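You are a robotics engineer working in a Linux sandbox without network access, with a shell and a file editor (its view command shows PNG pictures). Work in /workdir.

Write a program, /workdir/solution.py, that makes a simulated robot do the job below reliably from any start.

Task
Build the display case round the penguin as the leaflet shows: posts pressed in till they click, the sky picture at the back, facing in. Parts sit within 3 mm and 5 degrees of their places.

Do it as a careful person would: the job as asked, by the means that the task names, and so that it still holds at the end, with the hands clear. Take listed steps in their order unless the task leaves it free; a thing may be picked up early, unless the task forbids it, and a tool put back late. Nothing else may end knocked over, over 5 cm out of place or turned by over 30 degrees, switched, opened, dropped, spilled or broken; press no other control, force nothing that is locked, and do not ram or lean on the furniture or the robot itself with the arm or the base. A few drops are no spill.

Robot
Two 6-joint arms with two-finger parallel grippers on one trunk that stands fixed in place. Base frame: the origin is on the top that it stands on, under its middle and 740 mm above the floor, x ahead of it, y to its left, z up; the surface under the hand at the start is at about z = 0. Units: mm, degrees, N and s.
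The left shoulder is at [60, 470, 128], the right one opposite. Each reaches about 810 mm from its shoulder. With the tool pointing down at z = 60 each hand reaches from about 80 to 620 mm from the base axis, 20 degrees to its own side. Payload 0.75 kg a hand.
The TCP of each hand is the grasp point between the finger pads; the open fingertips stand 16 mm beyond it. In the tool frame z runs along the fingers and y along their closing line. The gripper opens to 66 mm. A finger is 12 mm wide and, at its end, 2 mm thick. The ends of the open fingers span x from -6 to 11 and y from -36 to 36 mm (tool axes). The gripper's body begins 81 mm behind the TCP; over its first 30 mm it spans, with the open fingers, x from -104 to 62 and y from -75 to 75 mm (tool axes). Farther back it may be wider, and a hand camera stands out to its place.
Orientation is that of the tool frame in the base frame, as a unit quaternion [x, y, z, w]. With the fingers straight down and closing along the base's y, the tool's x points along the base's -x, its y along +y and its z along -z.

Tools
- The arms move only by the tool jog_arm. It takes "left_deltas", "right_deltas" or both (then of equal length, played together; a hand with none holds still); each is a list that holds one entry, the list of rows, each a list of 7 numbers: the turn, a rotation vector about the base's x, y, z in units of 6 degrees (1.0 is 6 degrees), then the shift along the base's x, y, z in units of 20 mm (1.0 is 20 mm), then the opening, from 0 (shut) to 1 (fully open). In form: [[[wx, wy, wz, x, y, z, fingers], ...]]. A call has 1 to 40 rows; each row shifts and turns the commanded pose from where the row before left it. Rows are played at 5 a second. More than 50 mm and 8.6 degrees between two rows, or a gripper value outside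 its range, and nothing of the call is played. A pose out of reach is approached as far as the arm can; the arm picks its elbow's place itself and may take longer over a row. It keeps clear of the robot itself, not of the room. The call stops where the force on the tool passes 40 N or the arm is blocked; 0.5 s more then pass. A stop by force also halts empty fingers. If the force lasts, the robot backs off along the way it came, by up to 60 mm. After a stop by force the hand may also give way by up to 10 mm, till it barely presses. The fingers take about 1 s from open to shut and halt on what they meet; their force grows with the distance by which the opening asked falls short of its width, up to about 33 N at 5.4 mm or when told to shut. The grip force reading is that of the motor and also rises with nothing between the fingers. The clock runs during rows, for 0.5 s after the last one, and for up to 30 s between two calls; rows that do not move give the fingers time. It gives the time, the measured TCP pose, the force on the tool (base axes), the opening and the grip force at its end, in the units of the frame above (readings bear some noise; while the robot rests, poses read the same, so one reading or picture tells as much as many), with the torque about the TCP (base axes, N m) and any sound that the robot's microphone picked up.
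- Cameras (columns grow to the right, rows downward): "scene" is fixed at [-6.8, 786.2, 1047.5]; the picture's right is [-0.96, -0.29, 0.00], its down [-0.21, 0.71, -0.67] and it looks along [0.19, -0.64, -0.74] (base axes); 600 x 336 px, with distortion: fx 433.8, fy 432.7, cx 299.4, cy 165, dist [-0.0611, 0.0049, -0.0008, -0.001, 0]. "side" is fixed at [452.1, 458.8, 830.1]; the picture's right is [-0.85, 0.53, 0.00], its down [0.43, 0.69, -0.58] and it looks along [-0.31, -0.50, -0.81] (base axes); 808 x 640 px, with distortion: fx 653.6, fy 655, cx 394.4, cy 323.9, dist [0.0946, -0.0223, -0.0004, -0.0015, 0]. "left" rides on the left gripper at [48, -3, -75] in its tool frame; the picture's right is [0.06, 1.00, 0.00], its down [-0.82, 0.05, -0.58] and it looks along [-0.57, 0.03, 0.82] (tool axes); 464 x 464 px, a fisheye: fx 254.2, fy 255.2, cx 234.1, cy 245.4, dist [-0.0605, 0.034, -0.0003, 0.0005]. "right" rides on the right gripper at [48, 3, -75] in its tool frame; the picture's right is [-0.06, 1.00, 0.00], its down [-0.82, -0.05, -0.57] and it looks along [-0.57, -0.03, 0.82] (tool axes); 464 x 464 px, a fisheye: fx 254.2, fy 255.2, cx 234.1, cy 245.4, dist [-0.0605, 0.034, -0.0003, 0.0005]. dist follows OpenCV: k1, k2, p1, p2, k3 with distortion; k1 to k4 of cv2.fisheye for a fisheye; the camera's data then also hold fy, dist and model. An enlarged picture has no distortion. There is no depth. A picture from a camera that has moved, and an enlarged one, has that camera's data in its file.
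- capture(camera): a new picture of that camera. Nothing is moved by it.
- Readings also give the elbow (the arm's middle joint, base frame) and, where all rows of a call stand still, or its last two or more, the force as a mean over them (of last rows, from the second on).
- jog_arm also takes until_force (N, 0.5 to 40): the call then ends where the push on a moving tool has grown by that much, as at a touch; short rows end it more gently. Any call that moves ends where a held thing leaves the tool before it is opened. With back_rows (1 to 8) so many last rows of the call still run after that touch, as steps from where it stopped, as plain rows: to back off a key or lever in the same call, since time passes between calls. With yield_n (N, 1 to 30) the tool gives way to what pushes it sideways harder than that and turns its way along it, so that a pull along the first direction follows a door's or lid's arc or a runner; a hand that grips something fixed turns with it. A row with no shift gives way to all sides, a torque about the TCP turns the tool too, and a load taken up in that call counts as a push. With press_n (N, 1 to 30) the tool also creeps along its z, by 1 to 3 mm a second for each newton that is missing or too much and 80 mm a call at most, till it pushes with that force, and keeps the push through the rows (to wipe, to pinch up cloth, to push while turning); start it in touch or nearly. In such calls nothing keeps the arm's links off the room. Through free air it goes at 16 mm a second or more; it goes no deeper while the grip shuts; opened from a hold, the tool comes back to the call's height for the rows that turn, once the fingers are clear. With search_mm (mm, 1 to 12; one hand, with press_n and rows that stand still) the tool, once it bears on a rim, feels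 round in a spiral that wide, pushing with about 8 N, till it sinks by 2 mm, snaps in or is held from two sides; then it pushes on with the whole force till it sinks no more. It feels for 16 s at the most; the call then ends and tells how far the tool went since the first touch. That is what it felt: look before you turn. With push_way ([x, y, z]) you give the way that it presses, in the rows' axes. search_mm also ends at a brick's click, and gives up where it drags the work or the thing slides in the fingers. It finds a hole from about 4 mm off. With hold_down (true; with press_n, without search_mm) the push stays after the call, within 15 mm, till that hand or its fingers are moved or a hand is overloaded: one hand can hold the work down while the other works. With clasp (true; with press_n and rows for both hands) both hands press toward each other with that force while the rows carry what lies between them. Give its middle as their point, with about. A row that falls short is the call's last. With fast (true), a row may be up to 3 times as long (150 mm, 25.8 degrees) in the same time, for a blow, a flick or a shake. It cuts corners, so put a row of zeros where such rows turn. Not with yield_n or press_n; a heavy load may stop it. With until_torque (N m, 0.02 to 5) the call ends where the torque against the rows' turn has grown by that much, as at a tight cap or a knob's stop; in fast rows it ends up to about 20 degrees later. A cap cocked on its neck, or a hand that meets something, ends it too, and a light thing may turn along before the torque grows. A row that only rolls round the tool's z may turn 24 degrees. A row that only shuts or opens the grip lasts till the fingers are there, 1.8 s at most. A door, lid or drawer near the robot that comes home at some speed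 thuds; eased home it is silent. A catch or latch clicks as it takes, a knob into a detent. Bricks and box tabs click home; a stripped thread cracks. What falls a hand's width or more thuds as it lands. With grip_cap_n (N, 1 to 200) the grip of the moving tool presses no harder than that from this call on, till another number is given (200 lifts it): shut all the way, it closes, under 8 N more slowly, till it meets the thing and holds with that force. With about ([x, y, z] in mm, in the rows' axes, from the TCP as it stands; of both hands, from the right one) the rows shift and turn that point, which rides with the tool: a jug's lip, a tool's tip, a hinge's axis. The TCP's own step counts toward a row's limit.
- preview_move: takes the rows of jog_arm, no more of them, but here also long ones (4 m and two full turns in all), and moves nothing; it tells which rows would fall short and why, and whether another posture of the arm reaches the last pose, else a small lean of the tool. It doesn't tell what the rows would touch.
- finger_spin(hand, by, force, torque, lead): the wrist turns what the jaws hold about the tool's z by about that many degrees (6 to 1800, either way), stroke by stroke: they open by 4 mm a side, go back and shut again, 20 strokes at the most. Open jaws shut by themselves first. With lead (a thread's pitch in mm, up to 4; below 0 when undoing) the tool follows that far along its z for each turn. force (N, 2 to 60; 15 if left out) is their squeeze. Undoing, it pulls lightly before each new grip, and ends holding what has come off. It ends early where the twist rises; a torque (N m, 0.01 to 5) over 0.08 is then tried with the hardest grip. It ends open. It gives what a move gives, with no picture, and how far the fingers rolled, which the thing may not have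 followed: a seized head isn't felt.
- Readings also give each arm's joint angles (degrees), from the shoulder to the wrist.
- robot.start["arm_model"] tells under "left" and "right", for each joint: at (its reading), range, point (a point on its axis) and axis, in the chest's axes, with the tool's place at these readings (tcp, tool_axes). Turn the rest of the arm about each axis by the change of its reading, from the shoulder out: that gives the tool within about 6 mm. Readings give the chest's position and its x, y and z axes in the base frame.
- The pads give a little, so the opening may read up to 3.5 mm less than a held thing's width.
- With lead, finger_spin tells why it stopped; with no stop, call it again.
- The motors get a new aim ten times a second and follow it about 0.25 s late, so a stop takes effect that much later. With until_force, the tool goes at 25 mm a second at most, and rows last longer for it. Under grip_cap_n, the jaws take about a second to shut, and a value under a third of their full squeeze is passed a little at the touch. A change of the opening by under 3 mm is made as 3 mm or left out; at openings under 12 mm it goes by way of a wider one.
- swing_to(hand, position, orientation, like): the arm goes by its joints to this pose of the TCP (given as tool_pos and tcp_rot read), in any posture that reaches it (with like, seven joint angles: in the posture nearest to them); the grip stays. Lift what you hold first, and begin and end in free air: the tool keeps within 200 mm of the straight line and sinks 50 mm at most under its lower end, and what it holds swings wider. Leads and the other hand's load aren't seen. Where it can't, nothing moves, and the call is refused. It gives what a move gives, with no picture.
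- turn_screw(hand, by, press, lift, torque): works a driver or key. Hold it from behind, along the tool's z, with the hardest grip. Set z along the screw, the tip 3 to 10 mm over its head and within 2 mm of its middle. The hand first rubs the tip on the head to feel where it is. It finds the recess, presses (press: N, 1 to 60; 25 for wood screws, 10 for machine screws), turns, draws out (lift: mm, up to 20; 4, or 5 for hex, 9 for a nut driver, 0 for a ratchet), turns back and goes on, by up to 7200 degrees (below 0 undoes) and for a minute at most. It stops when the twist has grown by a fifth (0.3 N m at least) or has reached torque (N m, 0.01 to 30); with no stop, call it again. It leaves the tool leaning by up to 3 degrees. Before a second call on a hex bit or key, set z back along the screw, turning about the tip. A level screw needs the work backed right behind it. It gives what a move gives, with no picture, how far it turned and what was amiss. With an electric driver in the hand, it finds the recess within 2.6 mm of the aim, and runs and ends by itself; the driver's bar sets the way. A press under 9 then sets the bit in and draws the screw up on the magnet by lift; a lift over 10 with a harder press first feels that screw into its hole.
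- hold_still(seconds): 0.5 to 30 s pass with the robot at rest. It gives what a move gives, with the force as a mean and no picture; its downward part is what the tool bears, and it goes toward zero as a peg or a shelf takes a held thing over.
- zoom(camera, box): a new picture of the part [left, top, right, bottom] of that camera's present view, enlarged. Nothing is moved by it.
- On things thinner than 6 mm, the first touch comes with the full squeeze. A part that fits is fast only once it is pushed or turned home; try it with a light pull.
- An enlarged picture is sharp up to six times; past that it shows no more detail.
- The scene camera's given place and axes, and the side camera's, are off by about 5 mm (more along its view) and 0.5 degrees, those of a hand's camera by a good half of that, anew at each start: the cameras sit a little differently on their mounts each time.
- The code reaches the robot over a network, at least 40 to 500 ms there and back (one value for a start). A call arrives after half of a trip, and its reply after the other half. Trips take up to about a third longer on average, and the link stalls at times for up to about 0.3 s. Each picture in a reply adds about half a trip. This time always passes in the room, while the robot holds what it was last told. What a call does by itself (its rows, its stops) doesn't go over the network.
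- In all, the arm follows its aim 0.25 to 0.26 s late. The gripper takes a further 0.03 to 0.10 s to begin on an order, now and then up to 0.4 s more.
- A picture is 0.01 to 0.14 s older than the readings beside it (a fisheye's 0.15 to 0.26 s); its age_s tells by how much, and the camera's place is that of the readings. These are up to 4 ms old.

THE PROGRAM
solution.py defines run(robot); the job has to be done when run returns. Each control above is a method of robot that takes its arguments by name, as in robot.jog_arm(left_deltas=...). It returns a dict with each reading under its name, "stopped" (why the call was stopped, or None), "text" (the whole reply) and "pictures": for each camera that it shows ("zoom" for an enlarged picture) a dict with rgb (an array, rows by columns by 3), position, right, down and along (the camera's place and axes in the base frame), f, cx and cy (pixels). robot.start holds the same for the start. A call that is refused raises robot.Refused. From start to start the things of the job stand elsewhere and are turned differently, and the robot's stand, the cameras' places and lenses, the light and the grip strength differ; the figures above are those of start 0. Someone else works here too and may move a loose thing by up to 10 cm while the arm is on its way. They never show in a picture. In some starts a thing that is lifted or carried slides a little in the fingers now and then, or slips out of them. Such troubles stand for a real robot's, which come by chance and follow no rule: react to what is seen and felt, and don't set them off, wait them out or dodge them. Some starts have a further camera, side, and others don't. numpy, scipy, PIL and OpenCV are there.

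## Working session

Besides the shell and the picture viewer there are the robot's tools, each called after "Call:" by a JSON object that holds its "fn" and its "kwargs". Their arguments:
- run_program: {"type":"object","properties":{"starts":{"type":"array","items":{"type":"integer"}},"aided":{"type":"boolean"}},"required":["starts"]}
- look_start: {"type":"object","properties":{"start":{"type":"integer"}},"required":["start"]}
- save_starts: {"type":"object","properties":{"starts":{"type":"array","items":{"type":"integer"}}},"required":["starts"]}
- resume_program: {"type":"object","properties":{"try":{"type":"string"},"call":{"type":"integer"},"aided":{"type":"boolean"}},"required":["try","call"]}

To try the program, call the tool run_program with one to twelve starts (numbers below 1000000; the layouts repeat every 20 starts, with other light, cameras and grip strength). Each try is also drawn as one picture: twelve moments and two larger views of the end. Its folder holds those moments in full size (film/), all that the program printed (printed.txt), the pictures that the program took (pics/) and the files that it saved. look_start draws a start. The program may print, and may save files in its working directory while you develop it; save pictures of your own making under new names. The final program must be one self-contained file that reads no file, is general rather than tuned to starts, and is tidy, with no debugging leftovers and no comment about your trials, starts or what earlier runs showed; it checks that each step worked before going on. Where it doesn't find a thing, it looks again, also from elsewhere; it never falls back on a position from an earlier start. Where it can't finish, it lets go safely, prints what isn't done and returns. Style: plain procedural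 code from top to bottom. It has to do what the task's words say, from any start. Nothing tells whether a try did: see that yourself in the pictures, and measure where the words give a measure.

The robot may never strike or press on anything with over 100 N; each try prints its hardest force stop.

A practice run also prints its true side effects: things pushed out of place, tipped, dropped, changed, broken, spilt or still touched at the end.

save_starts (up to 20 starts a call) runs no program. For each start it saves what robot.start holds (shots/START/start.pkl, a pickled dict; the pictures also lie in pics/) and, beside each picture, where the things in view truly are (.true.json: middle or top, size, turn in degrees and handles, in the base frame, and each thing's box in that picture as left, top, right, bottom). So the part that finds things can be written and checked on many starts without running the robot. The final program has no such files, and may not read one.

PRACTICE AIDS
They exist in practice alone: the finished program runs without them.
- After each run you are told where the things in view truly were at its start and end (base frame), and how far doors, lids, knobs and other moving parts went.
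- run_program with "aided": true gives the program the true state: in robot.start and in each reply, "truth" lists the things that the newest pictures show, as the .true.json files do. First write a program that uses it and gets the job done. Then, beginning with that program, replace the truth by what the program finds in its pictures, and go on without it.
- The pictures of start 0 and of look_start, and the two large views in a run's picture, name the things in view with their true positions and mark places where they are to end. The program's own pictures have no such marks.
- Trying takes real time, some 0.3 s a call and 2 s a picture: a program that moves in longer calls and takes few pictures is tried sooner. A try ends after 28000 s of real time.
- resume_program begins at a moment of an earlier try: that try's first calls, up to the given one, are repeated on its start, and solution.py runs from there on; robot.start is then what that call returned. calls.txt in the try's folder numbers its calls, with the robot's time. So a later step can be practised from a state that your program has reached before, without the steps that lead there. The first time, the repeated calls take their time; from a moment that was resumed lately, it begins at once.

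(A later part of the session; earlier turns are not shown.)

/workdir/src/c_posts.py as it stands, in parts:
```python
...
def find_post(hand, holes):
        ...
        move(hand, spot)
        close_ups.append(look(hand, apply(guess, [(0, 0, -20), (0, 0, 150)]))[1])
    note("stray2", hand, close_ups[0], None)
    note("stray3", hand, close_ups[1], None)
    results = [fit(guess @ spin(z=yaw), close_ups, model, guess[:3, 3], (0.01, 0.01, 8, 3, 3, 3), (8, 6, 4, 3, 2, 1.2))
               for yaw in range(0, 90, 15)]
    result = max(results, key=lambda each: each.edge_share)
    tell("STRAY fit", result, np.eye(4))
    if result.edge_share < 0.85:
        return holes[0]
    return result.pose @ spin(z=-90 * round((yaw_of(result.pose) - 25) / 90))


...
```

```bash
cd /workdir/src; cat d_panes.py e_lid.py
```

```text
# ---------------------------------------------------------------- the panes
# A pane's frame has its origin in the middle of its lower edge, x along that edge and z up.
# A slot is the pose of a pane that is just entering its grooves.

SLOTS = {"back": shift(52, 0, 141) @ spin(z=90), "right": shift(0, -52, 141),
         "left": shift(0, 52, 141), "front": shift(-52, 0, 141) @ spin(z=90)}
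WATCHED_FROM = {"back": 42, "right": 65, "left": 65, "front": 128}
PANE = (-48, -1.5, 0, 48, 1.5, 109)
FAR, NEAR = (48, 0, 0), (-48, 0, 0)
PANE_LEAN = spin(y=4)
AROUND_SLOT = [(x, 0, z) for x in (-64, 64) for z in (-25, 50)]


def find_sky(hand):
    """The place in the rack of the pane that shows a yellow sun in a blue sky toward the front."""
    ring = np.array([(0, np.cos(angle), np.sin(angle)) for angle in np.arange(12) * np.pi / 6])
    for spot in ((-110, -240, 240), (-140, -230, 215), (-70, -260, 235)):
        move(hand, aim(spot, 5, 20))
        view = look(hand)[0]
        scores = []
        for x, y in RACKED_PANES:
            sun, sky = (np.median(blueness(sample(view.image, pixels_of(view, ring * radius + (x, y - 25, 101)))))
                        for radius in (4, 16))
            scores.append(sky - sun if sky > 0.1 else 0)
        say("sky", np.round(scores, 2))
        if max(scores) > 0.25:
            return RACKED_PANES[int(np.argmax(scores))]
    raise Trouble("the sky picture is not to be seen")


def racked_pane(hand, place):
    return shift(*place, 13) @ spin(z=-90 * hand.side)


def pane_hold(tilt):
    """The deepest hold at this tilt that keeps the fingers off the post under them."""
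    return aim((0, 0, 55 + 0.9 * tilt), 0, tilt)


def plan_pane(hands, place, slot):
    """The hand and the hold that take a pane to its slot without stretching an arm too far."""
    plans = []
    for hand in hands:
        poses = shift(z=35) @ racked_pane(hand, place), hand.kit.case @ slot @ shift(z=12) @ PANE_LEAN
        for tilt in range(39, 55, 3):
            farthest = max(stretch(hand, pose @ pane_hold(tilt)) for pose in poses)
            plans.append((max(farthest, 550) + 0.5 * tilt, hand, pane_hold(tilt)))
    return min(plans, key=lambda plan: plan[0])[1:]


def take_pane(hand, place, hold):
    pane = racked_pane(hand, place)
    for _ in range(3):
        for height in (130, 85):
            move(hand, pane @ shift(-70 if hand.name == "left" else -35, 0, height) @ pane_hold(39))
            look(hand)
        grip(hand, 30, 1)
        move(hand, pane @ shift(-15, 0, 40) @ hold, 80)
        glide(hand, pane @ hold, pane[:3, :3] @ (15, 0, -40), 6)
        grip(hand, 8, 3)
        if clasp(hand, hold, 3):
            return
    raise Trouble("a pane is not in its rack")


def lift_pane(hand):
    move(hand, shift(z=35) @ hand.origin, 40)
    move(hand, shift(0, 75 if hand.name == "left" else 0, 165) @ hand.origin)


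def follow_posts(kit, views, near, count, screens, reaches):
    """Finds where the case stands from the plinth and the posts nearest to a place on top of it.
    screens are boxes that may hide them."""
    posts = sorted(SET_POSTS, key=lambda box: np.linalg.norm(np.add(box[:2], 8) - near[:2]))[:count]
    model, spread = case_model(kit, posts, screens), (0.01, 0.01, 1, 2, 2, 0.01)
    results = [fit(guess, views, model, apply(guess, near), spread, reaches)
               for guess in (kit.case, fit_plinth(kit, kit.case, views, 3 * reaches[0]).pose)]
    result = max(results, key=lambda each: each.edges)
    tell("posts", result, kit.case)
    if result.edge_share < 0.57:
        raise Trouble("the posts are not to be seen")
    kit.case = result.pose


def pane_model(placing, kind):
    """The outline of a pane that has this pose in the case's frame, but for what the fingers hide."""
    def model(eye, reach):
        edges = outline(PANE, eye, 4, 0.3)
        x, _, z = edges[:, 0].T
        edges = edges[z < np.where((abs(eye[1]) < 15) & (x < 0), 100, 70)]
        return [(kind, edges[~hidden(apply(placing, edges[:, 0]), apply(placing, eye), SET_POSTS, 1)])]

    return model


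def see_held_pane(hand, other, slot, kind, before):
    """Finds, from both hands' cameras, where the posts stand and how the pane sits in the fingers;
    tells whether it could. before holds the other hand's views from before the pane came.

    The pads keep the pane flat, so it is sought in their plane. The holding hand sees it edge on
    and faintly, so its views only refine what the other hand finds.
    """
    kit = hand.kit
    own = look(hand, apply(kit.case @ slot, [(52, -14, -25), (52, 14, -25), (48, 0, 50)]))
    wide, close = look(other, apply(kit.case @ slot, AROUND_SLOT))
    tool = tool_of(hand)
    swing = np.degrees(np.arctan2(hand.held[0, 2], hand.held[2, 2]))
    pane = tool @ shift(hand.held[0, 3], 0, hand.held[2, 3]) @ spin(y=swing)
    follow_posts(kit, [wide, close], slot[:3, 3], 4, [], (5, 3, 2, 1.5, 1))
    corners = apply(inverse(kit.case) @ pane, [(x, 0, z) for x in (-48, 48) for z in (0, 109)])
    screen = (*corners.min(0) - 2.5, *corners.max(0) + 2.5)
    follow_posts(kit, [*own, wide, close], slot[:3, 3], 2, [screen], (1.5, 1))
    model = pane_model(inverse(kit.case) @ pane, kind)
    change = np.min([change_of(wide, view) for view in before], axis=0)
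    results = [fit(guess, [close], model, tool[:3, 3], (0.01, 1.5, 0.01, 1.5, 0.01, 1.5), (2, 1.5, 1))
               for guess in (pane, find_slid(pane, tool, model, [(wide, change)], [0])[0])]
    best = max(results, key=lambda each: each.edges)
    result = fit(best.pose, [*own, close], model, tool[:3, 3], (0.25, 1.5, 0.25, 1.5, 0.3, 1.5), (0.8, 0.6))
    say("pane", gap(inverse(pane) @ result.pose, np.eye(4)) * DEG, *[each.edges for each in results], round(best.edge_share, 2))
    note("pane", hand, None, result, change=(change * 255).astype(np.uint8), prior=pane)
    if best.edge_share < 0.55:
        return False
    hand.held = inverse(tool) @ result.pose
    return True


def leaning(slot, corner, along, height):
    """The pose of a leaning pane that has one corner at this place in the slot."""
    return slot @ shift(along, 0, height) @ PANE_LEAN @ shift(*-np.array(corner))


def enter_slot(hand, slot):
    """Leads a leaning pane in by its far corner, then by its near one, and sets it upright;
    tells whether nothing stopped it."""
    tries = [(0, 0), (0, 0.8), (0, -0.8), (0, 1.6), (0, -1.6)]
    return (np.linalg.norm(miss_of(hand, leaning(slot, FAR, 47.4, 10), FAR)[1][:2]) < 3
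            and peck(hand, leaning(slot, FAR, 47.4, -4), FAR, tries)
            and peck(hand, leaning(slot, NEAR, -47.6, -5), NEAR, tries)
            and glide(hand, slot @ shift(z=-12) @ spin(y=1), DOWN, 2, limit=8))


def in_grooves(hand, slot):
    """Whether both lower corners of the held pane lie in the grooves."""
    corners = apply(inverse(slot) @ pose_of(hand), [FAR, NEAR])
    say("corners", corners.ravel())
    return (corners[:, 2] < -3).all() and (np.abs(corners - [FAR, NEAR])[:, :2] < 2.5).all()


def lower_pane(hand, slot):
    """Lowers an entered pane onto the plinth."""
    for _ in range(4):
        glide(hand, slot @ shift(z=-25), DOWN, 4)
        glide(hand, slot @ shift(z=-112), DOWN, 10)
        bear_down(hand, hand.angles, 0)
        trace("seated", hand, slot @ shift(z=-110))
        if miss_of(hand, slot @ shift(z=-110))[1][2] > -8:
            return
    raise Trouble("a pane sticks in its grooves")


def set_pane(hand, other, slot, kind, before):
    """Slides the held pane down the grooves of a slot and lets go."""
    kit = hand.kit
    move(hand, kit.case @ slot @ shift(z=36) @ PANE_LEAN)
    look(hand)
    for height in (28, 40, 34, 46):
        move(hand, leaning(kit.case @ slot, FAR, 47.4, height), 60)
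        if not see_held_pane(hand, other, slot, kind, before):
            say("NOT SEEN")
            continue
        glide(hand, leaning(kit.case @ slot, FAR, 47.4, 10), DOWN, 3, FAR)
        if (see_held_pane(hand, other, slot, kind, before) and enter_slot(hand, kit.case @ slot)
                and see_held_pane(hand, other, slot, kind, before) and in_grooves(hand, kit.case @ slot)):
            break
        say("NOT IN")
        bear_down(hand, hand.angles, 0)
        move(hand, shift(z=25) @ pose_of(hand), 40)
    else:
        raise Trouble("a pane does not go into its grooves")
    try:
        lower_pane(hand, kit.case @ slot)
    except Trouble:
        if hand.origin is not None:
            raise
    release(hand, 20)
    away = shift(*(kit.case @ slot)[:3, :3] @ (-15, 0, 60))
    move(hand, away @ pose_of(hand), 80)
    grip(hand, 66, 1)
    move(hand, away @ pose_of(hand))


def fit_pane(left, right, place, side):
    """Takes a pane to one side of the case. Gives the hand that watched."""
    slot, kit = SLOTS[side], left.kit
    holding = [each for each in kit.hands if each.origin is not None]
    hand, hold = plan_pane(holding or (kit.hands if side == "left" else [right]), place, slot)
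    other = left if hand is right else right
    say("PANE", side, hand.name, hold[:3, 3])
    if hand is left and not holding:
        move(right, aim((60, -380, 260), 45, 10))
        take_pane(hand, place, hold)
        lift_pane(hand)
        move(hand, kit.case @ shift(-100, 120, 180) @ spin(z=-45))
        look(hand)
    if side == "right" and not holding:
        move(right, aim((0, -260, 260), 70, 30))
    watch(other, slot[:3, 3], WATCHED_FROM[side])
    before = [snapshot(other)]
    if hand.origin is None:
        take_pane(hand, place, hold)
        before.append(snapshot(other))
        lift_pane(hand)
    set_pane(hand, other, slot, "any" if side == "back" else "tinted", before)
    return other


def pane_home(hand, slot):
    """Whether a pane's upper edge is seen level with the tops of the posts."""
    view = look(hand, apply(slot, AROUND_SLOT))[1]
    points = np.stack(np.meshgrid(np.linspace(-34, 34, 70), [0], np.linspace(-3, 3, 13), indexing="ij"), -1)
    colours = np.log(sample(smooth(view), pixels_of(view, apply(slot, points[:, 0]))) + 10)
    steps = np.linalg.norm(np.median(colours[:, 3:] - colours[:, :-3], axis=0), axis=1)
    say("home", round(steps.max(), 3))
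    return steps.max() > 0.09


def check_pane(hand, side):
    """Makes sure, from up to three places, that a pane is all the way down."""
    slot = SLOTS[side]
    for height in (0, 30, 60):
        watch(hand, slot[:3, 3] + (0, 0, height), WATCHED_FROM[side])
        if pane_home(hand, hand.kit.case @ slot):
            return
    raise Trouble("a pane is not seen to be down")


# ---------------------------------------------------------------- the lid
# The lid's frame has its origin in the middle of its underside.

LID = (-65.8, -65.8, 0.2, 65.8, 65.8, 7.8)
KNOB = np.concatenate([edge((10.1, -1.5, 26), (10.1, 1.5, 26), (1, 0, 0), 3) @ spin(z=angle)[:3, :3]
                       for angle in range(0, 360, 18)])
LID_SEAT = shift(z=140.5)


def lid_model(eye, reach):
    return [("walnut", outline(LID, eye, 6, 0.3))]


def lid_guesses(view, count):
    """The likeliest poses of the lid, a walnut square, lying on the board."""
    steps = np.arange(-450.0, 451, 3)
    grid = np.stack(np.meshgrid(steps, steps, [0], indexing="ij"), -1)[:, :, 0]
    image = smooth(view)
    guesses = []
    for yaw in range(-44, 45, 4):
        plane = shift(*view.pose[:2, 3], 17) @ spin(z=yaw)
        red, green, blue = np.moveaxis(sample(image, pixels_of(view, apply(plane, grid))), 2, 0)
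        brown = np.clip((red - green) / (red + green + 20) / 0.06, 0, 1)
        scores = 2 * cv2.blur(brown, (40, 40))
        for axis, line in ((0, (42, 1)), (1, (1, 42))):
            for side in (1, -1):
                rise = np.tanh(3 * np.log((np.roll(blue, -2 * side, axis) + 20) / (blue + 20))) * brown
                scores += np.roll(cv2.blur(rise, line), -21 * side, axis)
        for _ in range(count):
            best = np.unravel_index(scores.argmax(), scores.shape)
            guesses.append((scores[best], plane @ shift(*grid[best][:2], -8)))
            scores[np.linalg.norm(grid - grid[best], axis=2) < 60] = 0
    chosen = []
    for _, pose in sorted(guesses, key=lambda guess: -guess[0]):
        if all(np.linalg.norm(gap(pose, other)[3:]) > 30 for other in chosen):
            chosen.append(pose)
    return chosen[:count]


def shows_knob(view, lid):
    """Whether a brass knob is seen on a lid of this pose: by its colour or, if it glints, by its rim."""
    top, wood = (np.median(sample(view.image, pixels_of(view, apply(lid, KNOB[:, 0] * scale))), axis=0)
                 for scale in ((0.5, 0.5, 1), (4, 4, 0.3)))
    _, green, blue = np.log((top + 20) / (wood + 20))
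    found = match(view, lid, "brass", KNOB, 1.5)
    say("knob", found and np.isfinite(found[2]).sum(), green - blue, lid[:3, 3], yaw_of(lid))
    return found is not None and (green - blue > 0.35 or np.isfinite(found[2]).sum() >= 16)


def fit_lid(guess, view):
    """The lid's pose if it lies at about guess, with its brass knob; else None.
    It lies level, unless it hangs over the board's edge."""
    def model(eye, reach):
        return [*lid_model(eye, reach), ("brass", KNOB)]

    results = []
    for spread in ((0.01, 0.01, 4, 8, 8, 0.01), (3, 3, 4, 8, 8, 2)):
        rough = fit(guess, [view], model, guess[:3, 3], spread, (12, 8, 5, 3))
        results.append(fit(rough.pose, [view], model, guess[:3, 3], (1, 1, 1, 2, 2, 1), (2, 1.5)))
    result = max(results, key=lambda each: each.edges)
    tell("lid", result, guess)
    if result.edges < 50 or result.edge_share < 0.6 or not shows_knob(view, result.pose):
        return None
    return result.pose @ spin(z=-90 * round((yaw_of(result.pose) - 5) / 90))


def see_top(hand, lid):
    """Looks at the top of the case from two sides. Follows the posts, and gives the lid's pose
    if it is near the one given; else None."""
    kit = hand.kit
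    top = [(x, y, z) for x in (-68, 68) for y in (-68, 68) for z in (80, 175)]
    views = []
    for heading in sorted((48, 115), key=lambda each: -apply(spin(z=-each), tool_of(hand)[:3, 2])[0]):
        watch(hand, (0, 0, 185), heading)
        views += look(hand, apply(kit.case, top))
    height = (inverse(kit.case) @ lid)[2, 3]
    screens = [(-69, -69, height - 3, 69, 69, height + 11), (50, -48, 31, 54, 48, 141)]
    follow_posts(kit, views, LID_SEAT[:3, 3], 4, screens, (5, 3, 2, 1.5, 1))
    guesses = [shift(x, y) @ lid for x, y in product((0, -16, 16), repeat=2)]
    results = [fit(guess, views[1::2], lid_model, guess[:3, 3], (4, 4, 4, 6, 6, 6), (14, 10, 6, 3, 2, 1.2, 0.8))
               for guess in guesses]
    result = max(results, key=lambda each: each.edges)
    tell("lid", result, lid)
    note("lid", hand, None, result)
    return result.pose if result.edge_share > 0.55 else None


def find_lid(hand, other):
    """The pose of the lid, on the board or, if it has dropped there, on the case."""
    for x, y in ((-50, 255), (-50, 170), (-50, 340), (-130, 270), (30, 270)):
        move(hand, aim((x, y, 250), -90, 0))
        view = look(hand)[0]
        for guess in lid_guesses(view, 4):
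            lid = fit_lid(guess, view)
            if lid is not None:
                return lid
    lid = see_top(other, hand.kit.case @ LID_SEAT)
    if lid is None:
        raise Trouble("the lid is not to be seen")
    watch(other, (0, 0, 185), 48)
    return lid


def plan_lid(hand, lid):
    """The hold that neither folds the arm too tightly at the knob nor stretches it too far over the case."""
    holds = [aim((0, 0, 21.5), -55, tilt) @ shift(-1, 0, -8) for tilt in (30, 24, 18, 12)]
    over_case = hand.kit.case @ LID_SEAT @ shift(z=55)
    return min(holds, key=lambda hold: max(stretch(hand, over_case @ hold), 565) - min(stretch(hand, lid @ hold), 170))


def reach_lid(hand, lid):
    """Closes in on the knob, looking on the way; tells whether the fingers hold it."""
    hold = plan_lid(hand, lid)
    say("hold", np.degrees(np.arccos(-hold[2, 2])))
    move(hand, lid @ shift(-12, 16, 100) @ hold)
    grip(hand, 48, 1)
    lid = fit_lid(lid, look(hand)[0])
    if lid is None:
        return False
    move(hand, lid @ shift(-9, 12, 36) @ hold, 80)
    lid = fit_lid(lid, snapshot(hand))
    if lid is None or not glide(hand, lid @ hold, lid[:3, :3] @ (9, -12, -36), 6):
        return False
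    grip(hand, 20, 4)
    return clasp(hand, hold, 21)


def take_lid(hand, other):
    """Lifts the lid and brings it beside the case. The lid blinds the camera, and what was learnt
    with the arm folded at the knob holds only there, so the hand goes by its look from above."""
    for _ in range(4):
        lid = find_lid(hand, other)
        error, sag = hand.error, hand.sag
        if reach_lid(hand, lid):
            move(hand, shift(z=30) @ hand.origin, 40)
            hand.error, hand.sag = error, sag
            move(hand, shift(*hand.origin[:2, 3], 200) @ spin(z=yaw_of(hand.origin)))
            move(hand, hand.kit.case @ LID_SEAT @ shift(0, 150, 60))
            return
        move(hand, shift(z=60) @ pose_of(hand), 80)
    raise Trouble("the lid's knob cannot be gripped")


def see_held_lid(hand, other):
    lid = see_top(other, pose_of(hand))
    if lid is not None:
        hand.held = inverse(tool_of(hand)) @ lid
    return lid is not None


def set_lid(hand, other):
    """Lowers the held lid onto the pegs and lets go."""
    kit = hand.kit
    move(hand, kit.case @ LID_SEAT @ shift(z=55))
    tries = [(0, 0), (0, 0), (0.7, 0.7), (-0.7, 0.7), (-0.7, -0.7), (0.7, -0.7)]
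    for _ in range(4):
        move(hand, kit.case @ LID_SEAT @ shift(z=36), 60)
        if not see_held_lid(hand, other):
            say("NOT SEEN")
            continue
        glide(hand, kit.case @ LID_SEAT @ shift(z=17), DOWN, 3)
        if see_held_lid(hand, other) and peck(hand, kit.case @ LID_SEAT @ shift(z=2), (0, 0, 0), tries):
            break
        say("NOT IN")
    else:
        raise Trouble("the lid does not go onto the pegs")
    glide(hand, kit.case @ LID_SEAT @ shift(z=-3), DOWN, 1.6, limit=5)
    trace("seated", hand, kit.case @ LID_SEAT)
    bear_down(hand, hand.angles, 0)
    release(hand, 40)
    move(hand, shift(-10, 15, 60) @ pose_of(hand), 80)


def fit_the_lid(left, right):
    say("LID")
    park(left)
    watch(right, (0, 0, 185), 48)
    if left.origin is None:
        take_lid(left, right)
    set_lid(left, right)


def check_lid(left, right):
    """Makes sure that the lid lies flat on the posts; if it lies amiss, it is set again."""
    kit = left.kit
    if left.origin is not None:
        fit_the_lid(left, right)
    for _ in range(3):
        lid = see_top(right, kit.case @ LID_SEAT)
        if lid is None:
            continue
        miss = gap(lid, kit.case @ LID_SEAT)
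        say("FINAL", miss * DEG)
        if np.linalg.norm(miss[:3]) < np.radians(1.5) and np.linalg.norm(miss[3:]) < 2.5:
            return
        watch(right, (0, 0, 185), 48)
        if reach_lid(left, lid):
            move(left, shift(z=40) @ pose_of(left), 40)
            set_lid(left, right)
    raise Trouble("the lid is not seen to lie on the posts")
```

```bash
cd /workdir/src; sed -i 's/if result.edge_share < 0.85:/if result.edge_share < 0.8:/' c_posts.py; ./mk final; wc -l ../solution.py; grep -nE 'say\(|tell\(|note\(|trace\(|record\(|debug|DEG' ../solution.py; python3 -m py_compile ../solution.py && echo ok; mkdir -p old8; cp a_base.py b_arm.py c_posts.py d_panes.py e_lid.py f_job.py old8/
```

```text
unused []
long lines []
1431 ../solution.py
ok
```

Call:
{"fn": "run_program", "kwargs": {"starts": [600,601,602,603,604,605,606,607,608,609,610,611]}}

```text
start 600: the program ran to its end; ended at 917 s after 694 calls; force stops 0; side effects: none; picture: runs/043_start600/film.png
truly, at the start (base frame, mm): sky pane middle [370.0, -215.0, 68.0], turned -90.0 degrees; clear pane middle [310.0, -215.0, 68.0], turned -90.0 degrees; clear pane middle [250.0, -215.0, 68.0], turned -90.0 degrees; clear pane middle [190.0, -215.0, 68.0], turned -90.0 degrees; case lid middle [154.0, 174.0, 22.0], turned 0.0 degrees; grooved corner post middle [355.0, 290.0, 75.0], turned -90.0 degrees; grooved corner post middle [355.0, 235.0, 75.0], turned -90.0 degrees; grooved corner post middle [355.0, 180.0, 75.0], turned -90.0 degrees; grooved corner post middle [355.0, 125.0, 75.0], turned -90.0 degrees; penguin plinth middle [275.0, 0.0, 54.0], turned -90.0 degrees; blue work board middle [295.0, 0.0, 16.0], turned -90.0 degrees; display case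 leaflet middle [577.0, 21.0, 133.0], turned -92.0 degrees; clay doughnut middle [240.0, 580.0, 9.0], turned 90.0 degrees
truly, at the end (base frame, mm): sky pane middle [327.0, 0.0, 86.0], turned -90.0 degrees; clear pane middle [275.0, -52.0, 86.0], turned 180.0 degrees; clear pane middle [222.0, 0.0, 86.0], turned -90.0 degrees; clear pane middle [275.0, 52.0, 86.0], turned 0.0 degrees; case lid middle [274.0, 0.0, 154.0], turned 0.0 degrees; grooved corner post middle [327.0, -52.0, 83.0], turned -89.0 degrees; grooved corner post middle [223.0, -52.0, 83.0], turned -90.0 degrees; grooved corner post middle [223.0, 52.0, 83.0], turned -90.0 degrees; grooved corner post middle [327.0, 52.0, 83.0], turned -90.0 degrees; penguin plinth middle [275.0, 0.0, 54.0], turned -90.0 degrees; blue work board middle [295.0, 0.0, 16.0], turned -90.0 degrees; display case leaflet middle [577.0, 21.0, 133.0], turned -92.0 degrees; clay doughnut middle [240.0, 580.0, 9.0], turned 90.0 degrees
The display case is built.

start 601: the program ran to its end; ended at 805 s after 706 calls; force stops 0; side effects: none; picture: runs/043_start601/film.png
truly, at the start (base frame, mm): sky pane middle [420.0, -165.0, 68.0], turned -90.0 degrees; clear pane middle [360.0, -165.0, 68.0], turned -90.0 degrees; clear pane middle [300.0, -165.0, 68.0], turned -90.0 degrees; clear pane middle [240.0, -165.0, 68.0], turned -90.0 degrees; case lid middle [256.0, 329.0, 22.0], turned -93.0 degrees; grooved corner post middle [405.0, 340.0, 75.0], turned -90.0 degrees; grooved corner post middle [405.0, 285.0, 75.0], turned -90.0 degrees; grooved corner post middle [405.0, 230.0, 75.0], turned -90.0 degrees; grooved corner post middle [405.0, 175.0, 75.0], turned -90.0 degrees;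 penguin plinth middle [325.0, 50.0, 54.0], turned -90.0 degrees; blue work board middle [345.0, 50.0, 16.0], turned -90.0 degrees; display case leaflet middle [634.0, -27.0, 133.0], turned -90.0 degrees
truly, at the end (base frame, mm): sky pane middle [377.0, 51.0, 86.0], turned -90.0 degrees; clear pane middle [323.0, -1.0, 86.0], turned 180.0 degrees; clear pane middle [273.0, 52.0, 86.0], turned -90.0 degrees; clear pane middle [324.0, 103.0, 86.0], turned 0.0 degrees; case lid middle [325.0, 51.0, 154.0], turned -90.0 degrees; grooved corner post middle [376.0, -1.0, 83.0], turned -90.0 degrees; grooved corner post middle [272.0, 0.0, 83.0], turned -90.0 degrees; grooved corner post middle [273.0, 104.0, 83.0], turned -91.0 degrees; grooved corner post middle [377.0, 103.0, 83.0], turned -90.0 degrees; penguin plinth middle [324.0, 51.0, 54.0], turned -90.0 degrees; blue work board middle [345.0, 50.0, 16.0], turned -90.0 degrees; display case leaflet middle [634.0, -27.0, 133.0], turned -90.0 degrees; clay doughnut middle [290.0, 630.0, 9.0], turned 90.0 degrees
The display case is built.

start 602: the program ran to its end; ended at 766 s after 697 calls; force stops 0; side effects: none; picture: runs/043_start602/film.png
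truly, at the start (base frame, mm): sky pane middle [370.0, -215.0, 68.0], turned -90.0 degrees; clear pane middle [310.0, -215.0, 68.0], turned -90.0 degrees; clear pane middle [250.0, -215.0, 68.0], turned -90.0 degrees; clear pane middle [190.0, -215.0, 68.0], turned -90.0 degrees; case lid middle [248.0, 233.0, 22.0], turned 88.0 degrees; grooved corner post middle [355.0, 290.0, 75.0], turned -90.0 degrees; grooved corner post middle [355.0, 235.0, 75.0], turned -90.0 degrees; grooved corner post middle [355.0, 180.0, 75.0], turned -90.0 degrees; grooved corner post middle [355.0, 125.0, 75.0], turned -90.0 degrees; penguin plinth middle [275.0, 0.0, 54.0], turned -90.0 degrees; blue work board middle [295.0, 0.0, 16.0], turned -90.0 degrees; display case leaflet middle [574.0, -41.0, 133.0], turned -87.0 degrees
truly, at the end (base frame, mm): sky pane middle [326.0, 0.0, 86.0], turned -90.0 degrees; clear pane middle [274.0, -51.0, 86.0], turned -180.0 degrees; clear pane middle [223.0, 1.0, 86.0], turned -90.0 degrees; clear pane middle [274.0, 53.0, 86.0], turned 0.0 degrees; case lid middle [274.0, 0.0, 154.0], turned 90.0 degrees; grooved corner post middle [326.0, -51.0, 83.0], turned -89.0 degrees; grooved corner post middle [222.0, -52.0, 83.0], turned -90.0 degrees; grooved corner post middle [222.0, 52.0, 83.0], turned -89.0 degrees; grooved corner post middle [326.0, 53.0, 83.0], turned -90.0 degrees; penguin plinth middle [274.0, 1.0, 54.0], turned -90.0 degrees; blue work board middle [295.0, 0.0, 16.0], turned -90.0 degrees; display case leaflet middle [574.0, -41.0, 133.0], turned -87.0 degrees; clay doughnut middle [240.0, 580.0, 9.0], turned 90.0 degrees
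The display case is built.

start 603: the program ran to its end; ended at 949 s after 702 calls; force stops 0; side effects: none; picture: runs/043_start603/film.png
truly, at the start (base frame, mm): sky pane middle [370.0, -215.0, 68.0], turned -90.0 degrees; clear pane middle [310.0, -215.0, 68.0], turned -90.0 degrees; clear pane middle [250.0, -215.0, 68.0], turned -90.0 degrees; clear pane middle [190.0, -215.0, 68.0], turned -90.0 degrees; case lid middle [152.0, 248.0, 22.0], turned 100.0 degrees; grooved corner post middle [355.0, 290.0, 75.0], turned -90.0 degrees; grooved corner post middle [355.0, 235.0, 75.0], turned -90.0 degrees; grooved corner post middle [355.0, 180.0, 75.0], turned -90.0 degrees; grooved corner post middle [355.0, 125.0, 75.0], turned -90.0 degrees; penguin plinth middle [275.0, 0.0, 54.0], turned -90.0 degrees; blue work board middle [295.0, 0.0, 16.0], turned -90.0 degrees; display case leaflet middle [580.0, 15.0, 133.0], turned -87.0 degrees
truly, at the end (base frame, mm): sky pane middle [327.0, 2.0, 86.0], turned -90.0 degrees; clear pane middle [274.0, -49.0, 86.0], turned 180.0 degrees; clear pane middle [223.0, 2.0, 86.0], turned -90.0 degrees; clear pane middle [275.0, 54.0, 86.0], turned 0.0 degrees; case lid middle [276.0, 1.0, 154.0], turned 90.0 degrees; grooved corner post middle [327.0, -50.0, 83.0], turned -90.0 degrees; grooved corner post middle [223.0, -50.0, 83.0], turned -90.0 degrees; grooved corner post middle [223.0, 54.0, 83.0], turned -90.0 degrees; grooved corner post middle [327.0, 54.0, 83.0], turned -90.0 degrees; penguin plinth middle [275.0, 2.0, 54.0], turned -90.0 degrees; blue work board middle [295.0, 0.0, 16.0], turned -90.0 degrees; display case leaflet middle [580.0, 15.0, 133.0], turned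 -87.0 degrees; clay doughnut middle [240.0, 580.0, 9.0], turned 90.0 degrees
truly, parts that move: pink mailer right inner wall turns from 90 (shut) to 0 (open) degrees: 0 at the start, 0 to 0 on the way, 0 at the end
The display case is built.

start 604: the program ran to its end; ended at 876 s after 736 calls; force stops 0; side effects: none; picture: runs/043_start604/film.png
truly, at the start (base frame, mm): sky pane middle [370.0, -215.0, 68.0], turned -90.0 degrees; clear pane middle [310.0, -215.0, 68.0], turned -90.0 degrees; clear pane middle [250.0, -215.0, 68.0], turned -90.0 degrees; clear pane middle [190.0, -215.0, 68.0], turned -90.0 degrees; case lid middle [247.0, 302.0, 22.0], turned 169.0 degrees; grooved corner post middle [355.0, 290.0, 75.0], turned -90.0 degrees; grooved corner post middle [355.0, 235.0, 75.0], turned -90.0 degrees; grooved corner post middle [355.0, 180.0, 75.0], turned -90.0 degrees; grooved corner post middle [355.0, 125.0, 75.0], turned -90.0 degrees; penguin plinth middle [275.0, 0.0, 54.0], turned -90.0 degrees; blue work board middle [295.0, 0.0, 16.0], turned -90.0 degrees; display case leaflet middle [582.0, 33.0, 133.0], turned -90.0 degrees
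truly, at the end (base frame, mm): sky pane middle [327.0, 0.0, 86.0], turned -90.0 degrees; clear pane middle [275.0, -52.0, 86.0], turned -180.0 degrees; clear pane middle [222.0, 0.0, 86.0], turned -90.0 degrees; clear pane middle [275.0, 52.0, 86.0], turned 0.0 degrees; case lid middle [275.0, -1.0, 154.0], turned -180.0 degrees; grooved corner post middle [327.0, -52.0, 83.0], turned -90.0 degrees; grooved corner post middle [223.0, -52.0, 83.0], turned -89.0 degrees; grooved corner post middle [223.0, 52.0, 83.0], turned -91.0 degrees; grooved corner post middle [327.0, 52.0, 83.0], turned -90.0 degrees; penguin plinth middle [275.0, 0.0, 54.0], turned -90.0 degrees; blue work board middle [295.0, 0.0, 16.0], turned -90.0 degrees; display case leaflet middle [582.0, 33.0, 133.0], turned -90.0 degrees; clay doughnut middle [240.0, 580.0, 9.0], turned 90.0 degrees
truly, parts that move: pink mailer right inner wall turns from 90 (shut) to 0 (open) degrees: 0 at the start, 0 to 0 on the way, 0 at the end; pink mailer right wall top turns from 90 (shut) to 0 (open) degrees: 0 at the start, 0 to 0 on the way, 0 at the end
The display case is built.

start 605: the program ran to its end; ended at 897 s after 735 calls; force stops 0; side effects: none; picture: runs/043_start605/film.png
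truly, at the start (base frame, mm): sky pane middle [420.0, -165.0, 68.0], turned -90.0 degrees; clear pane middle [360.0, -165.0, 68.0], turned -90.0 degrees; clear pane middle [300.0, -165.0, 68.0], turned -90.0 degrees; clear pane middle [240.0, -165.0, 68.0], turned -90.0 degrees; case lid middle [221.0, 277.0, 22.0], turned -37.0 degrees; grooved corner post middle [405.0, 340.0, 75.0], turned -90.0 degrees; grooved corner post middle [405.0, 285.0, 75.0], turned -90.0 degrees; grooved corner post middle [405.0, 230.0, 75.0], turned -90.0 degrees; grooved corner post middle [405.0, 175.0, 75.0], turned -90.0 degrees; penguin plinth middle [325.0, 50.0, 54.0], turned -90.0 degrees; blue work board middle [345.0, 50.0, 16.0], turned -90.0 degrees; display case leaflet middle [621.0, -9.0, 133.0], turned -93.0 degrees
truly, at the end (base frame, mm): sky pane middle [377.0, 49.0, 86.0], turned -91.0 degrees; clear pane middle [325.0, -2.0, 86.0], turned 179.0 degrees; clear pane middle [273.0, 51.0, 86.0], turned -91.0 degrees; clear pane middle [326.0, 102.0, 86.0], turned -1.0 degrees; case lid middle [325.0, 50.0, 154.0], turned -1.0 degrees; grooved corner post middle [376.0, -2.0, 83.0], turned -91.0 degrees; grooved corner post middle [272.0, -1.0, 83.0], turned -90.0 degrees; grooved corner post middle [274.0, 103.0, 83.0], turned -91.0 degrees; grooved corner post middle [378.0, 102.0, 83.0], turned -91.0 degrees; penguin plinth middle [325.0, 50.0, 54.0], turned -91.0 degrees; blue work board middle [345.0, 50.0, 16.0], turned -90.0 degrees; display case leaflet middle [621.0, -9.0, 133.0], turned -93.0 degrees; clay doughnut middle [290.0, 630.0, 9.0], turned 90.0 degrees
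The display case is built.

start 606: the program ran to its end; ended at 807 s after 708 calls; force stops 0; side effects: none; picture: runs/043_start606/film.png
truly, at the start (base frame, mm): sky pane middle [370.0, -215.0, 68.0], turned -90.0 degrees; clear pane middle [310.0, -215.0, 68.0], turned -90.0 degrees; clear pane middle [250.0, -215.0, 68.0], turned -90.0 degrees; clear pane middle [190.0, -215.0, 68.0], turned -90.0 degrees; case lid middle [147.0, 248.0, 22.0], turned -118.0 degrees; grooved corner post middle [355.0, 290.0, 75.0], turned -90.0 degrees; grooved corner post middle [355.0, 235.0, 75.0], turned -90.0 degrees; grooved corner post middle [355.0, 180.0, 75.0], turned -90.0 degrees; grooved corner post middle [355.0, 125.0, 75.0], turned -90.0 degrees; penguin plinth middle [275.0, 0.0, 54.0], turned -90.0 degrees; blue work board middle [295.0, 0.0, 16.0], turned -90.0 degrees; display case leaflet middle [564.0, 65.0, 133.0], turned -90.0 degrees
truly, at the end (base frame, mm): sky pane middle [326.0, 0.0, 86.0], turned -90.0 degrees; clear pane middle [275.0, -52.0, 86.0], turned 180.0 degrees; clear pane middle [222.0, 1.0, 86.0], turned -90.0 degrees; clear pane middle [274.0, 52.0, 86.0], turned 0.0 degrees; case lid middle [275.0, 0.0, 154.0], turned -90.0 degrees; grooved corner post middle [326.0, -52.0, 83.0], turned -89.0 degrees; grooved corner post middle [222.0, -51.0, 83.0], turned -89.0 degrees; grooved corner post middle [223.0, 53.0, 83.0], turned -90.0 degrees; grooved corner post middle [327.0, 52.0, 83.0], turned -90.0 degrees; penguin plinth middle [275.0, 0.0, 54.0], turned -90.0 degrees; blue work board middle [295.0, 0.0, 16.0], turned -90.0 degrees; display case leaflet middle [564.0, 65.0, 133.0], turned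 -90.0 degrees; clay doughnut middle [240.0, 580.0, 9.0], turned 90.0 degrees
truly, parts that move: pink mailer right inner wall turns from 90 (shut) to 0 (open) degrees: 0 at the start, 0 to 0 on the way, 0 at the end
The display case is built.

start 607: the program ran to its end; ended at 1034 s after 698 calls; force stops 0; side effects: none; picture: runs/043_start607/film.png
truly, at the start (base frame, mm): sky pane middle [420.0, -265.0, 68.0], turned -90.0 degrees; clear pane middle [360.0, -265.0, 68.0], turned -90.0 degrees; clear pane middle [300.0, -265.0, 68.0], turned -90.0 degrees; clear pane middle [240.0, -265.0, 68.0], turned -90.0 degrees; case lid middle [263.0, 218.0, 22.0], turned 65.0 degrees; grooved corner post middle [405.0, 240.0, 75.0], turned -90.0 degrees; grooved corner post middle [405.0, 185.0, 75.0], turned -90.0 degrees; grooved corner post middle [405.0, 130.0, 75.0], turned -90.0 degrees; grooved corner post middle [405.0, 75.0, 75.0], turned -90.0 degrees; penguin plinth middle [325.0, -50.0, 54.0], turned -90.0 degrees; blue work board middle [345.0, -50.0, 16.0], turned -90.0 degrees; display case leaflet middle [628.0, 3.0, 133.0], turned -91.0 degrees
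truly, at the end (base frame, mm): sky pane middle [377.0, -49.0, 86.0], turned -90.0 degrees; clear pane middle [325.0, -102.0, 86.0], turned -180.0 degrees; clear pane middle [273.0, -49.0, 86.0], turned -90.0 degrees; clear pane middle [325.0, 2.0, 86.0], turned -180.0 degrees; case lid middle [325.0, -50.0, 154.0], turned 90.0 degrees; grooved corner post middle [377.0, -101.0, 83.0], turned -89.0 degrees; grooved corner post middle [273.0, -101.0, 83.0], turned -89.0 degrees; grooved corner post middle [273.0, 3.0, 83.0], turned -89.0 degrees; grooved corner post middle [377.0, 3.0, 83.0], turned -89.0 degrees; penguin plinth middle [325.0, -49.0, 54.0], turned -90.0 degrees; blue work board middle [345.0, -50.0, 16.0], turned -90.0 degrees; display case leaflet middle [628.0, 3.0, 133.0], turned -91.0 degrees; clay doughnut middle [290.0, 530.0, 9.0], turned 90.0 degrees
truly, parts that move: pink mailer right inner wall turns from 90 (shut) to 0 (open) degrees: 0 at the start, 0 to 0 on the way, 0 at the end
The display case is built.

start 608: the program ran to its end; ended at 766 s after 708 calls; force stops 0; side effects: none; picture: runs/043_start608/film.png
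truly, at the start (base frame, mm): sky pane middle [370.0, -165.0, 68.0], turned -90.0 degrees; clear pane middle [310.0, -165.0, 68.0], turned -90.0 degrees; clear pane middle [250.0, -165.0, 68.0], turned -90.0 degrees; clear pane middle [190.0, -165.0, 68.0], turned -90.0 degrees; case lid middle [228.0, 353.0, 22.0], turned 89.0 degrees; grooved corner post middle [355.0, 340.0, 75.0], turned -90.0 degrees; grooved corner post middle [355.0, 285.0, 75.0], turned -90.0 degrees; grooved corner post middle [355.0, 230.0, 75.0], turned -90.0 degrees; grooved corner post middle [355.0, 175.0, 75.0], turned -90.0 degrees; penguin plinth middle [275.0, 50.0, 54.0], turned -90.0 degrees; blue work board middle [295.0, 50.0, 16.0], turned -90.0 degrees; display case leaflet middle [576.0, 70.0, 133.0], turned -89.0 degrees; clay doughnut middle [240.0, 630.0, 9.0], turned 90.0 degrees
truly, at the end (base frame, mm): sky pane middle [327.0, 51.0, 86.0], turned -90.0 degrees; clear pane middle [276.0, -2.0, 86.0], turned -180.0 degrees; clear pane middle [223.0, 50.0, 86.0], turned -90.0 degrees; clear pane middle [275.0, 102.0, 86.0], turned 0.0 degrees; case lid middle [276.0, 49.0, 154.0], turned 90.0 degrees; grooved corner post middle [327.0, -2.0, 83.0], turned -90.0 degrees; grooved corner post middle [223.0, -2.0, 83.0], turned -90.0 degrees; grooved corner post middle [223.0, 102.0, 83.0], turned -89.0 degrees; grooved corner post middle [327.0, 102.0, 83.0], turned -89.0 degrees; penguin plinth middle [275.0, 50.0, 54.0], turned -90.0 degrees; blue work board middle [295.0, 50.0, 16.0], turned -90.0 degrees; display case leaflet middle [576.0, 70.0, 133.0], turned -89.0 degrees; clay doughnut middle [240.0, 630.0, 9.0], turned 90.0 degrees
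truly, parts that move: pink mailer right inner wall turns from 90 (shut) to 0 (open) degrees: 0 at the start, 0 to 0 on the way, 0 at the end; pink mailer right lid wing turns from 90 (shut) to 0 (open) degrees: 0 at the start, 0 to 0 on the way, 0 at the end
The display case is built.

start 609: the program ran to its end; ended at 852 s after 712 calls; force stops 0; side effects: none; picture: runs/043_start609/film.png
truly, at the start (base frame, mm): sky pane middle [370.0, -215.0, 68.0], turned -90.0 degrees; clear pane middle [310.0, -215.0, 68.0], turned -90.0 degrees; clear pane middle [250.0, -215.0, 68.0], turned -90.0 degrees; clear pane middle [190.0, -215.0, 68.0], turned -90.0 degrees; case lid middle [137.0, 234.0, 21.0], turned 140.0 degrees; grooved corner post middle [355.0, 290.0, 75.0], turned -90.0 degrees; grooved corner post middle [355.0, 235.0, 75.0], turned -90.0 degrees; grooved corner post middle [355.0, 180.0, 75.0], turned -90.0 degrees; grooved corner post middle [355.0, 125.0, 75.0], turned -90.0 degrees; penguin plinth middle [275.0, 0.0, 54.0], turned -90.0 degrees; blue work board middle [295.0, 0.0, 16.0], turned -90.0 degrees; display case leaflet middle [571.0, 7.0, 133.0], turned -89.0 degrees
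truly, at the end (base frame, mm): sky pane middle [325.0, 3.0, 86.0], turned -89.0 degrees; clear pane middle [273.0, -50.0, 86.0], turned -179.0 degrees; clear pane middle [221.0, 1.0, 86.0], turned -89.0 degrees; clear pane middle [271.0, 53.0, 86.0], turned 1.0 degrees; case lid middle [272.0, 1.0, 154.0], turned 91.0 degrees; grooved corner post middle [326.0, -49.0, 83.0], turned -88.0 degrees; grooved corner post middle [222.0, -51.0, 83.0], turned -89.0 degrees; grooved corner post middle [220.0, 53.0, 83.0], turned -89.0 degrees; grooved corner post middle [324.0, 55.0, 83.0], turned -89.0 degrees; penguin plinth middle [273.0, 2.0, 54.0], turned -89.0 degrees; blue work board middle [295.0, 0.0, 16.0], turned -90.0 degrees; display case leaflet middle [571.0, 7.0, 133.0], turned -89.0 degrees; clay doughnut middle [240.0, 580.0, 9.0], turned 90.0 degrees
truly, parts that move: pink mailer right inner wall turns from 90 (shut) to 0 (open) degrees: 0 at the start, 0 to 0 on the way, 0 at the end
The display case is built.

start 610: the program ran to its end; ended at 874 s after 712 calls; force stops 0; side effects: none; picture: runs/043_start610/film.png
truly, at the start (base frame, mm): sky pane middle [420.0, -165.0, 68.0], turned -90.0 degrees; clear pane middle [360.0, -165.0, 68.0], turned -90.0 degrees; clear pane middle [300.0, -165.0, 68.0], turned -90.0 degrees; clear pane middle [240.0, -165.0, 68.0], turned -90.0 degrees; case lid middle [237.0, 310.0, 22.0], turned 174.0 degrees; grooved corner post middle [405.0, 340.0, 75.0], turned -90.0 degrees; grooved corner post middle [405.0, 285.0, 75.0], turned -90.0 degrees; grooved corner post middle [405.0, 230.0, 75.0], turned -90.0 degrees; grooved corner post middle [405.0, 175.0, 75.0],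 turned -90.0 degrees; penguin plinth middle [325.0, 50.0, 54.0], turned -90.0 degrees; blue work board middle [345.0, 50.0, 16.0], turned -90.0 degrees; display case leaflet middle [612.0, 50.0, 133.0], turned -89.0 degrees; clay doughnut middle [290.0, 630.0, 9.0], turned 90.0 degrees
truly, at the end (base frame, mm): sky pane middle [377.0, 51.0, 86.0], turned -90.0 degrees; clear pane middle [325.0, -1.0, 86.0], turned -180.0 degrees; clear pane middle [272.0, 51.0, 86.0], turned -90.0 degrees; clear pane middle [324.0, 103.0, 86.0], turned 0.0 degrees; case lid middle [325.0, 50.0, 154.0], turned -180.0 degrees; grooved corner post middle [376.0, -1.0, 83.0], turned -90.0 degrees; grooved corner post middle [272.0, -2.0, 83.0], turned -89.0 degrees; grooved corner post middle [272.0, 102.0, 83.0], turned -90.0 degrees; grooved corner post middle [376.0, 103.0, 83.0], turned -90.0 degrees; penguin plinth middle [324.0, 51.0, 54.0], turned -90.0 degrees; blue work board middle [345.0, 50.0, 16.0], turned -90.0 degrees; display case leaflet middle [612.0, 50.0, 133.0], turned -89.0 degrees; clay doughnut middle [290.0, 630.0, 9.0], turned 90.0 degrees
truly, parts that move: pink mailer right inner wall turns from 90 (shut) to 0 (open) degrees: 0 at the start, 0 to 0 on the way, 0 at the end
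The display case is built.

start 611: the program ran to its end; ended at 855 s after 705 calls; force stops 0; side effects: none; picture: runs/043_start611/film.png
truly, at the start (base frame, mm): sky pane middle [420.0, -165.0, 68.0], turned -90.0 degrees; clear pane middle [360.0, -165.0, 68.0], turned -90.0 degrees; clear pane middle [300.0, -165.0, 68.0], turned -90.0 degrees; clear pane middle [240.0, -165.0, 68.0], turned -90.0 degrees; case lid middle [247.0, 271.0, 22.0], turned -17.0 degrees; grooved corner post middle [405.0, 340.0, 75.0], turned -90.0 degrees; grooved corner post middle [405.0, 285.0, 75.0], turned -90.0 degrees; grooved corner post middle [405.0, 230.0, 75.0], turned -90.0 degrees; grooved corner post middle [405.0, 175.0, 75.0], turned -90.0 degrees; penguin plinth middle [325.0, 50.0, 54.0], turned -90.0 degrees; blue work board middle [345.0, 50.0, 16.0], turned -90.0 degrees; display case leaflet middle [628.0, -31.0, 133.0], turned -94.0 degrees
truly, at the end (base frame, mm): sky pane middle [377.0, 51.0, 86.0], turned -90.0 degrees; clear pane middle [325.0, -1.0, 86.0], turned -180.0 degrees; clear pane middle [273.0, 51.0, 86.0], turned -90.0 degrees; clear pane middle [325.0, 102.0, 86.0], turned 0.0 degrees; case lid middle [326.0, 50.0, 154.0], turned 0.0 degrees; grooved corner post middle [377.0, -1.0, 83.0], turned -90.0 degrees; grooved corner post middle [273.0, -2.0, 83.0], turned -89.0 degrees; grooved corner post middle [273.0, 102.0, 83.0], turned -90.0 degrees; grooved corner post middle [377.0, 103.0, 83.0], turned -90.0 degrees; penguin plinth middle [325.0, 51.0, 54.0], turned -90.0 degrees; blue work board middle [345.0, 50.0, 16.0], turned -90.0 degrees; display case leaflet middle [628.0, -31.0, 133.0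], turned -94.0 degrees; clay doughnut middle [290.0, 630.0, 9.0], turned 90.0 degrees
The display case is built.
```

View /workdir/runs/043_start609/film.png

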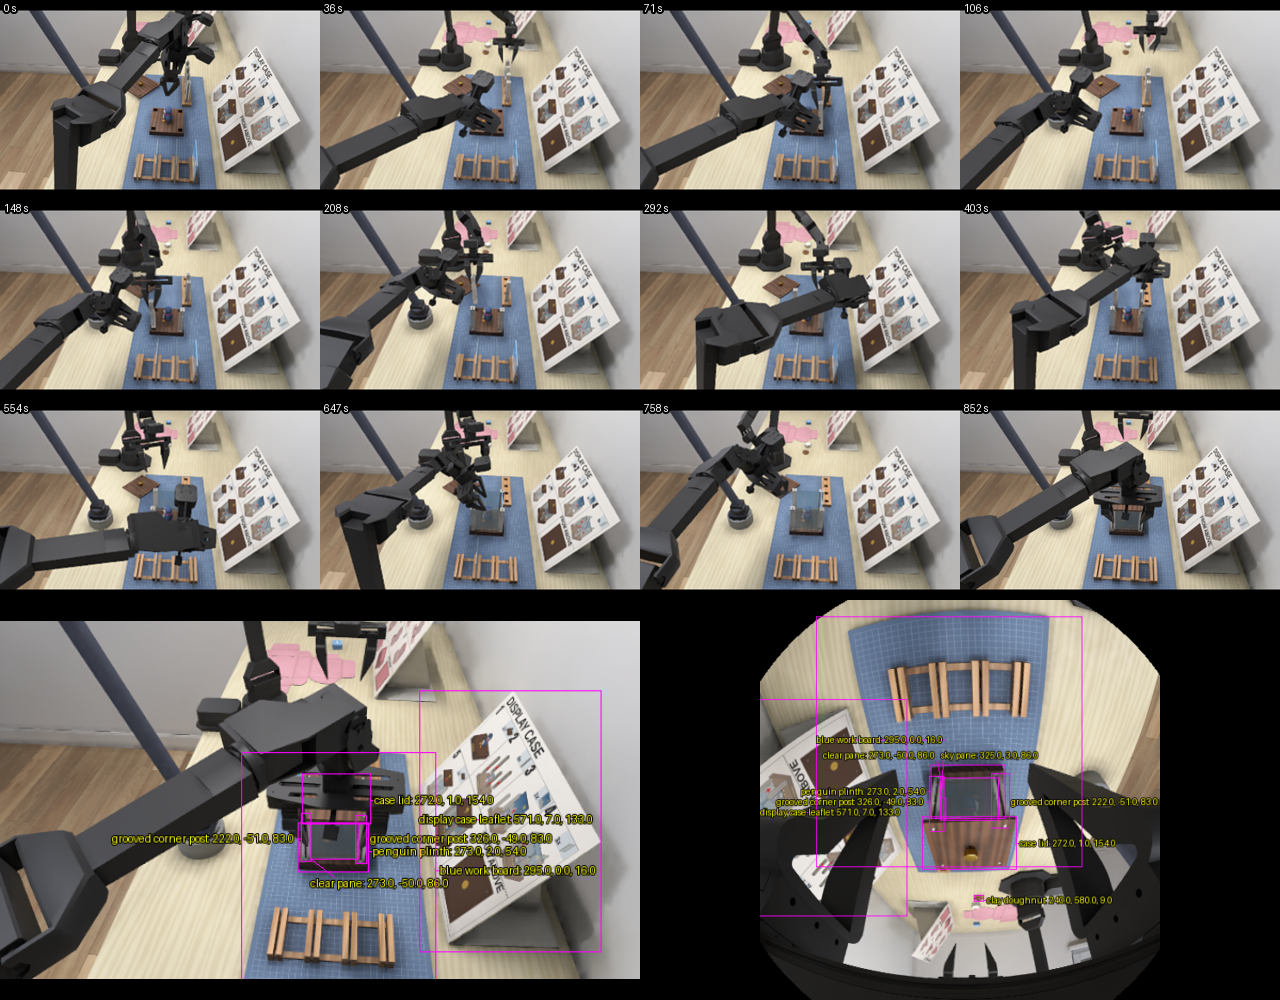

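```bash
ls /workdir/runs/043_start609; md5sum /workdir/solution.py
```

```text
calls.txt
film
film.png
pics
printed.txt
solution.py
b1d6dbacfc40102792d109e1ee6e3487  /workdir/solution.py
```

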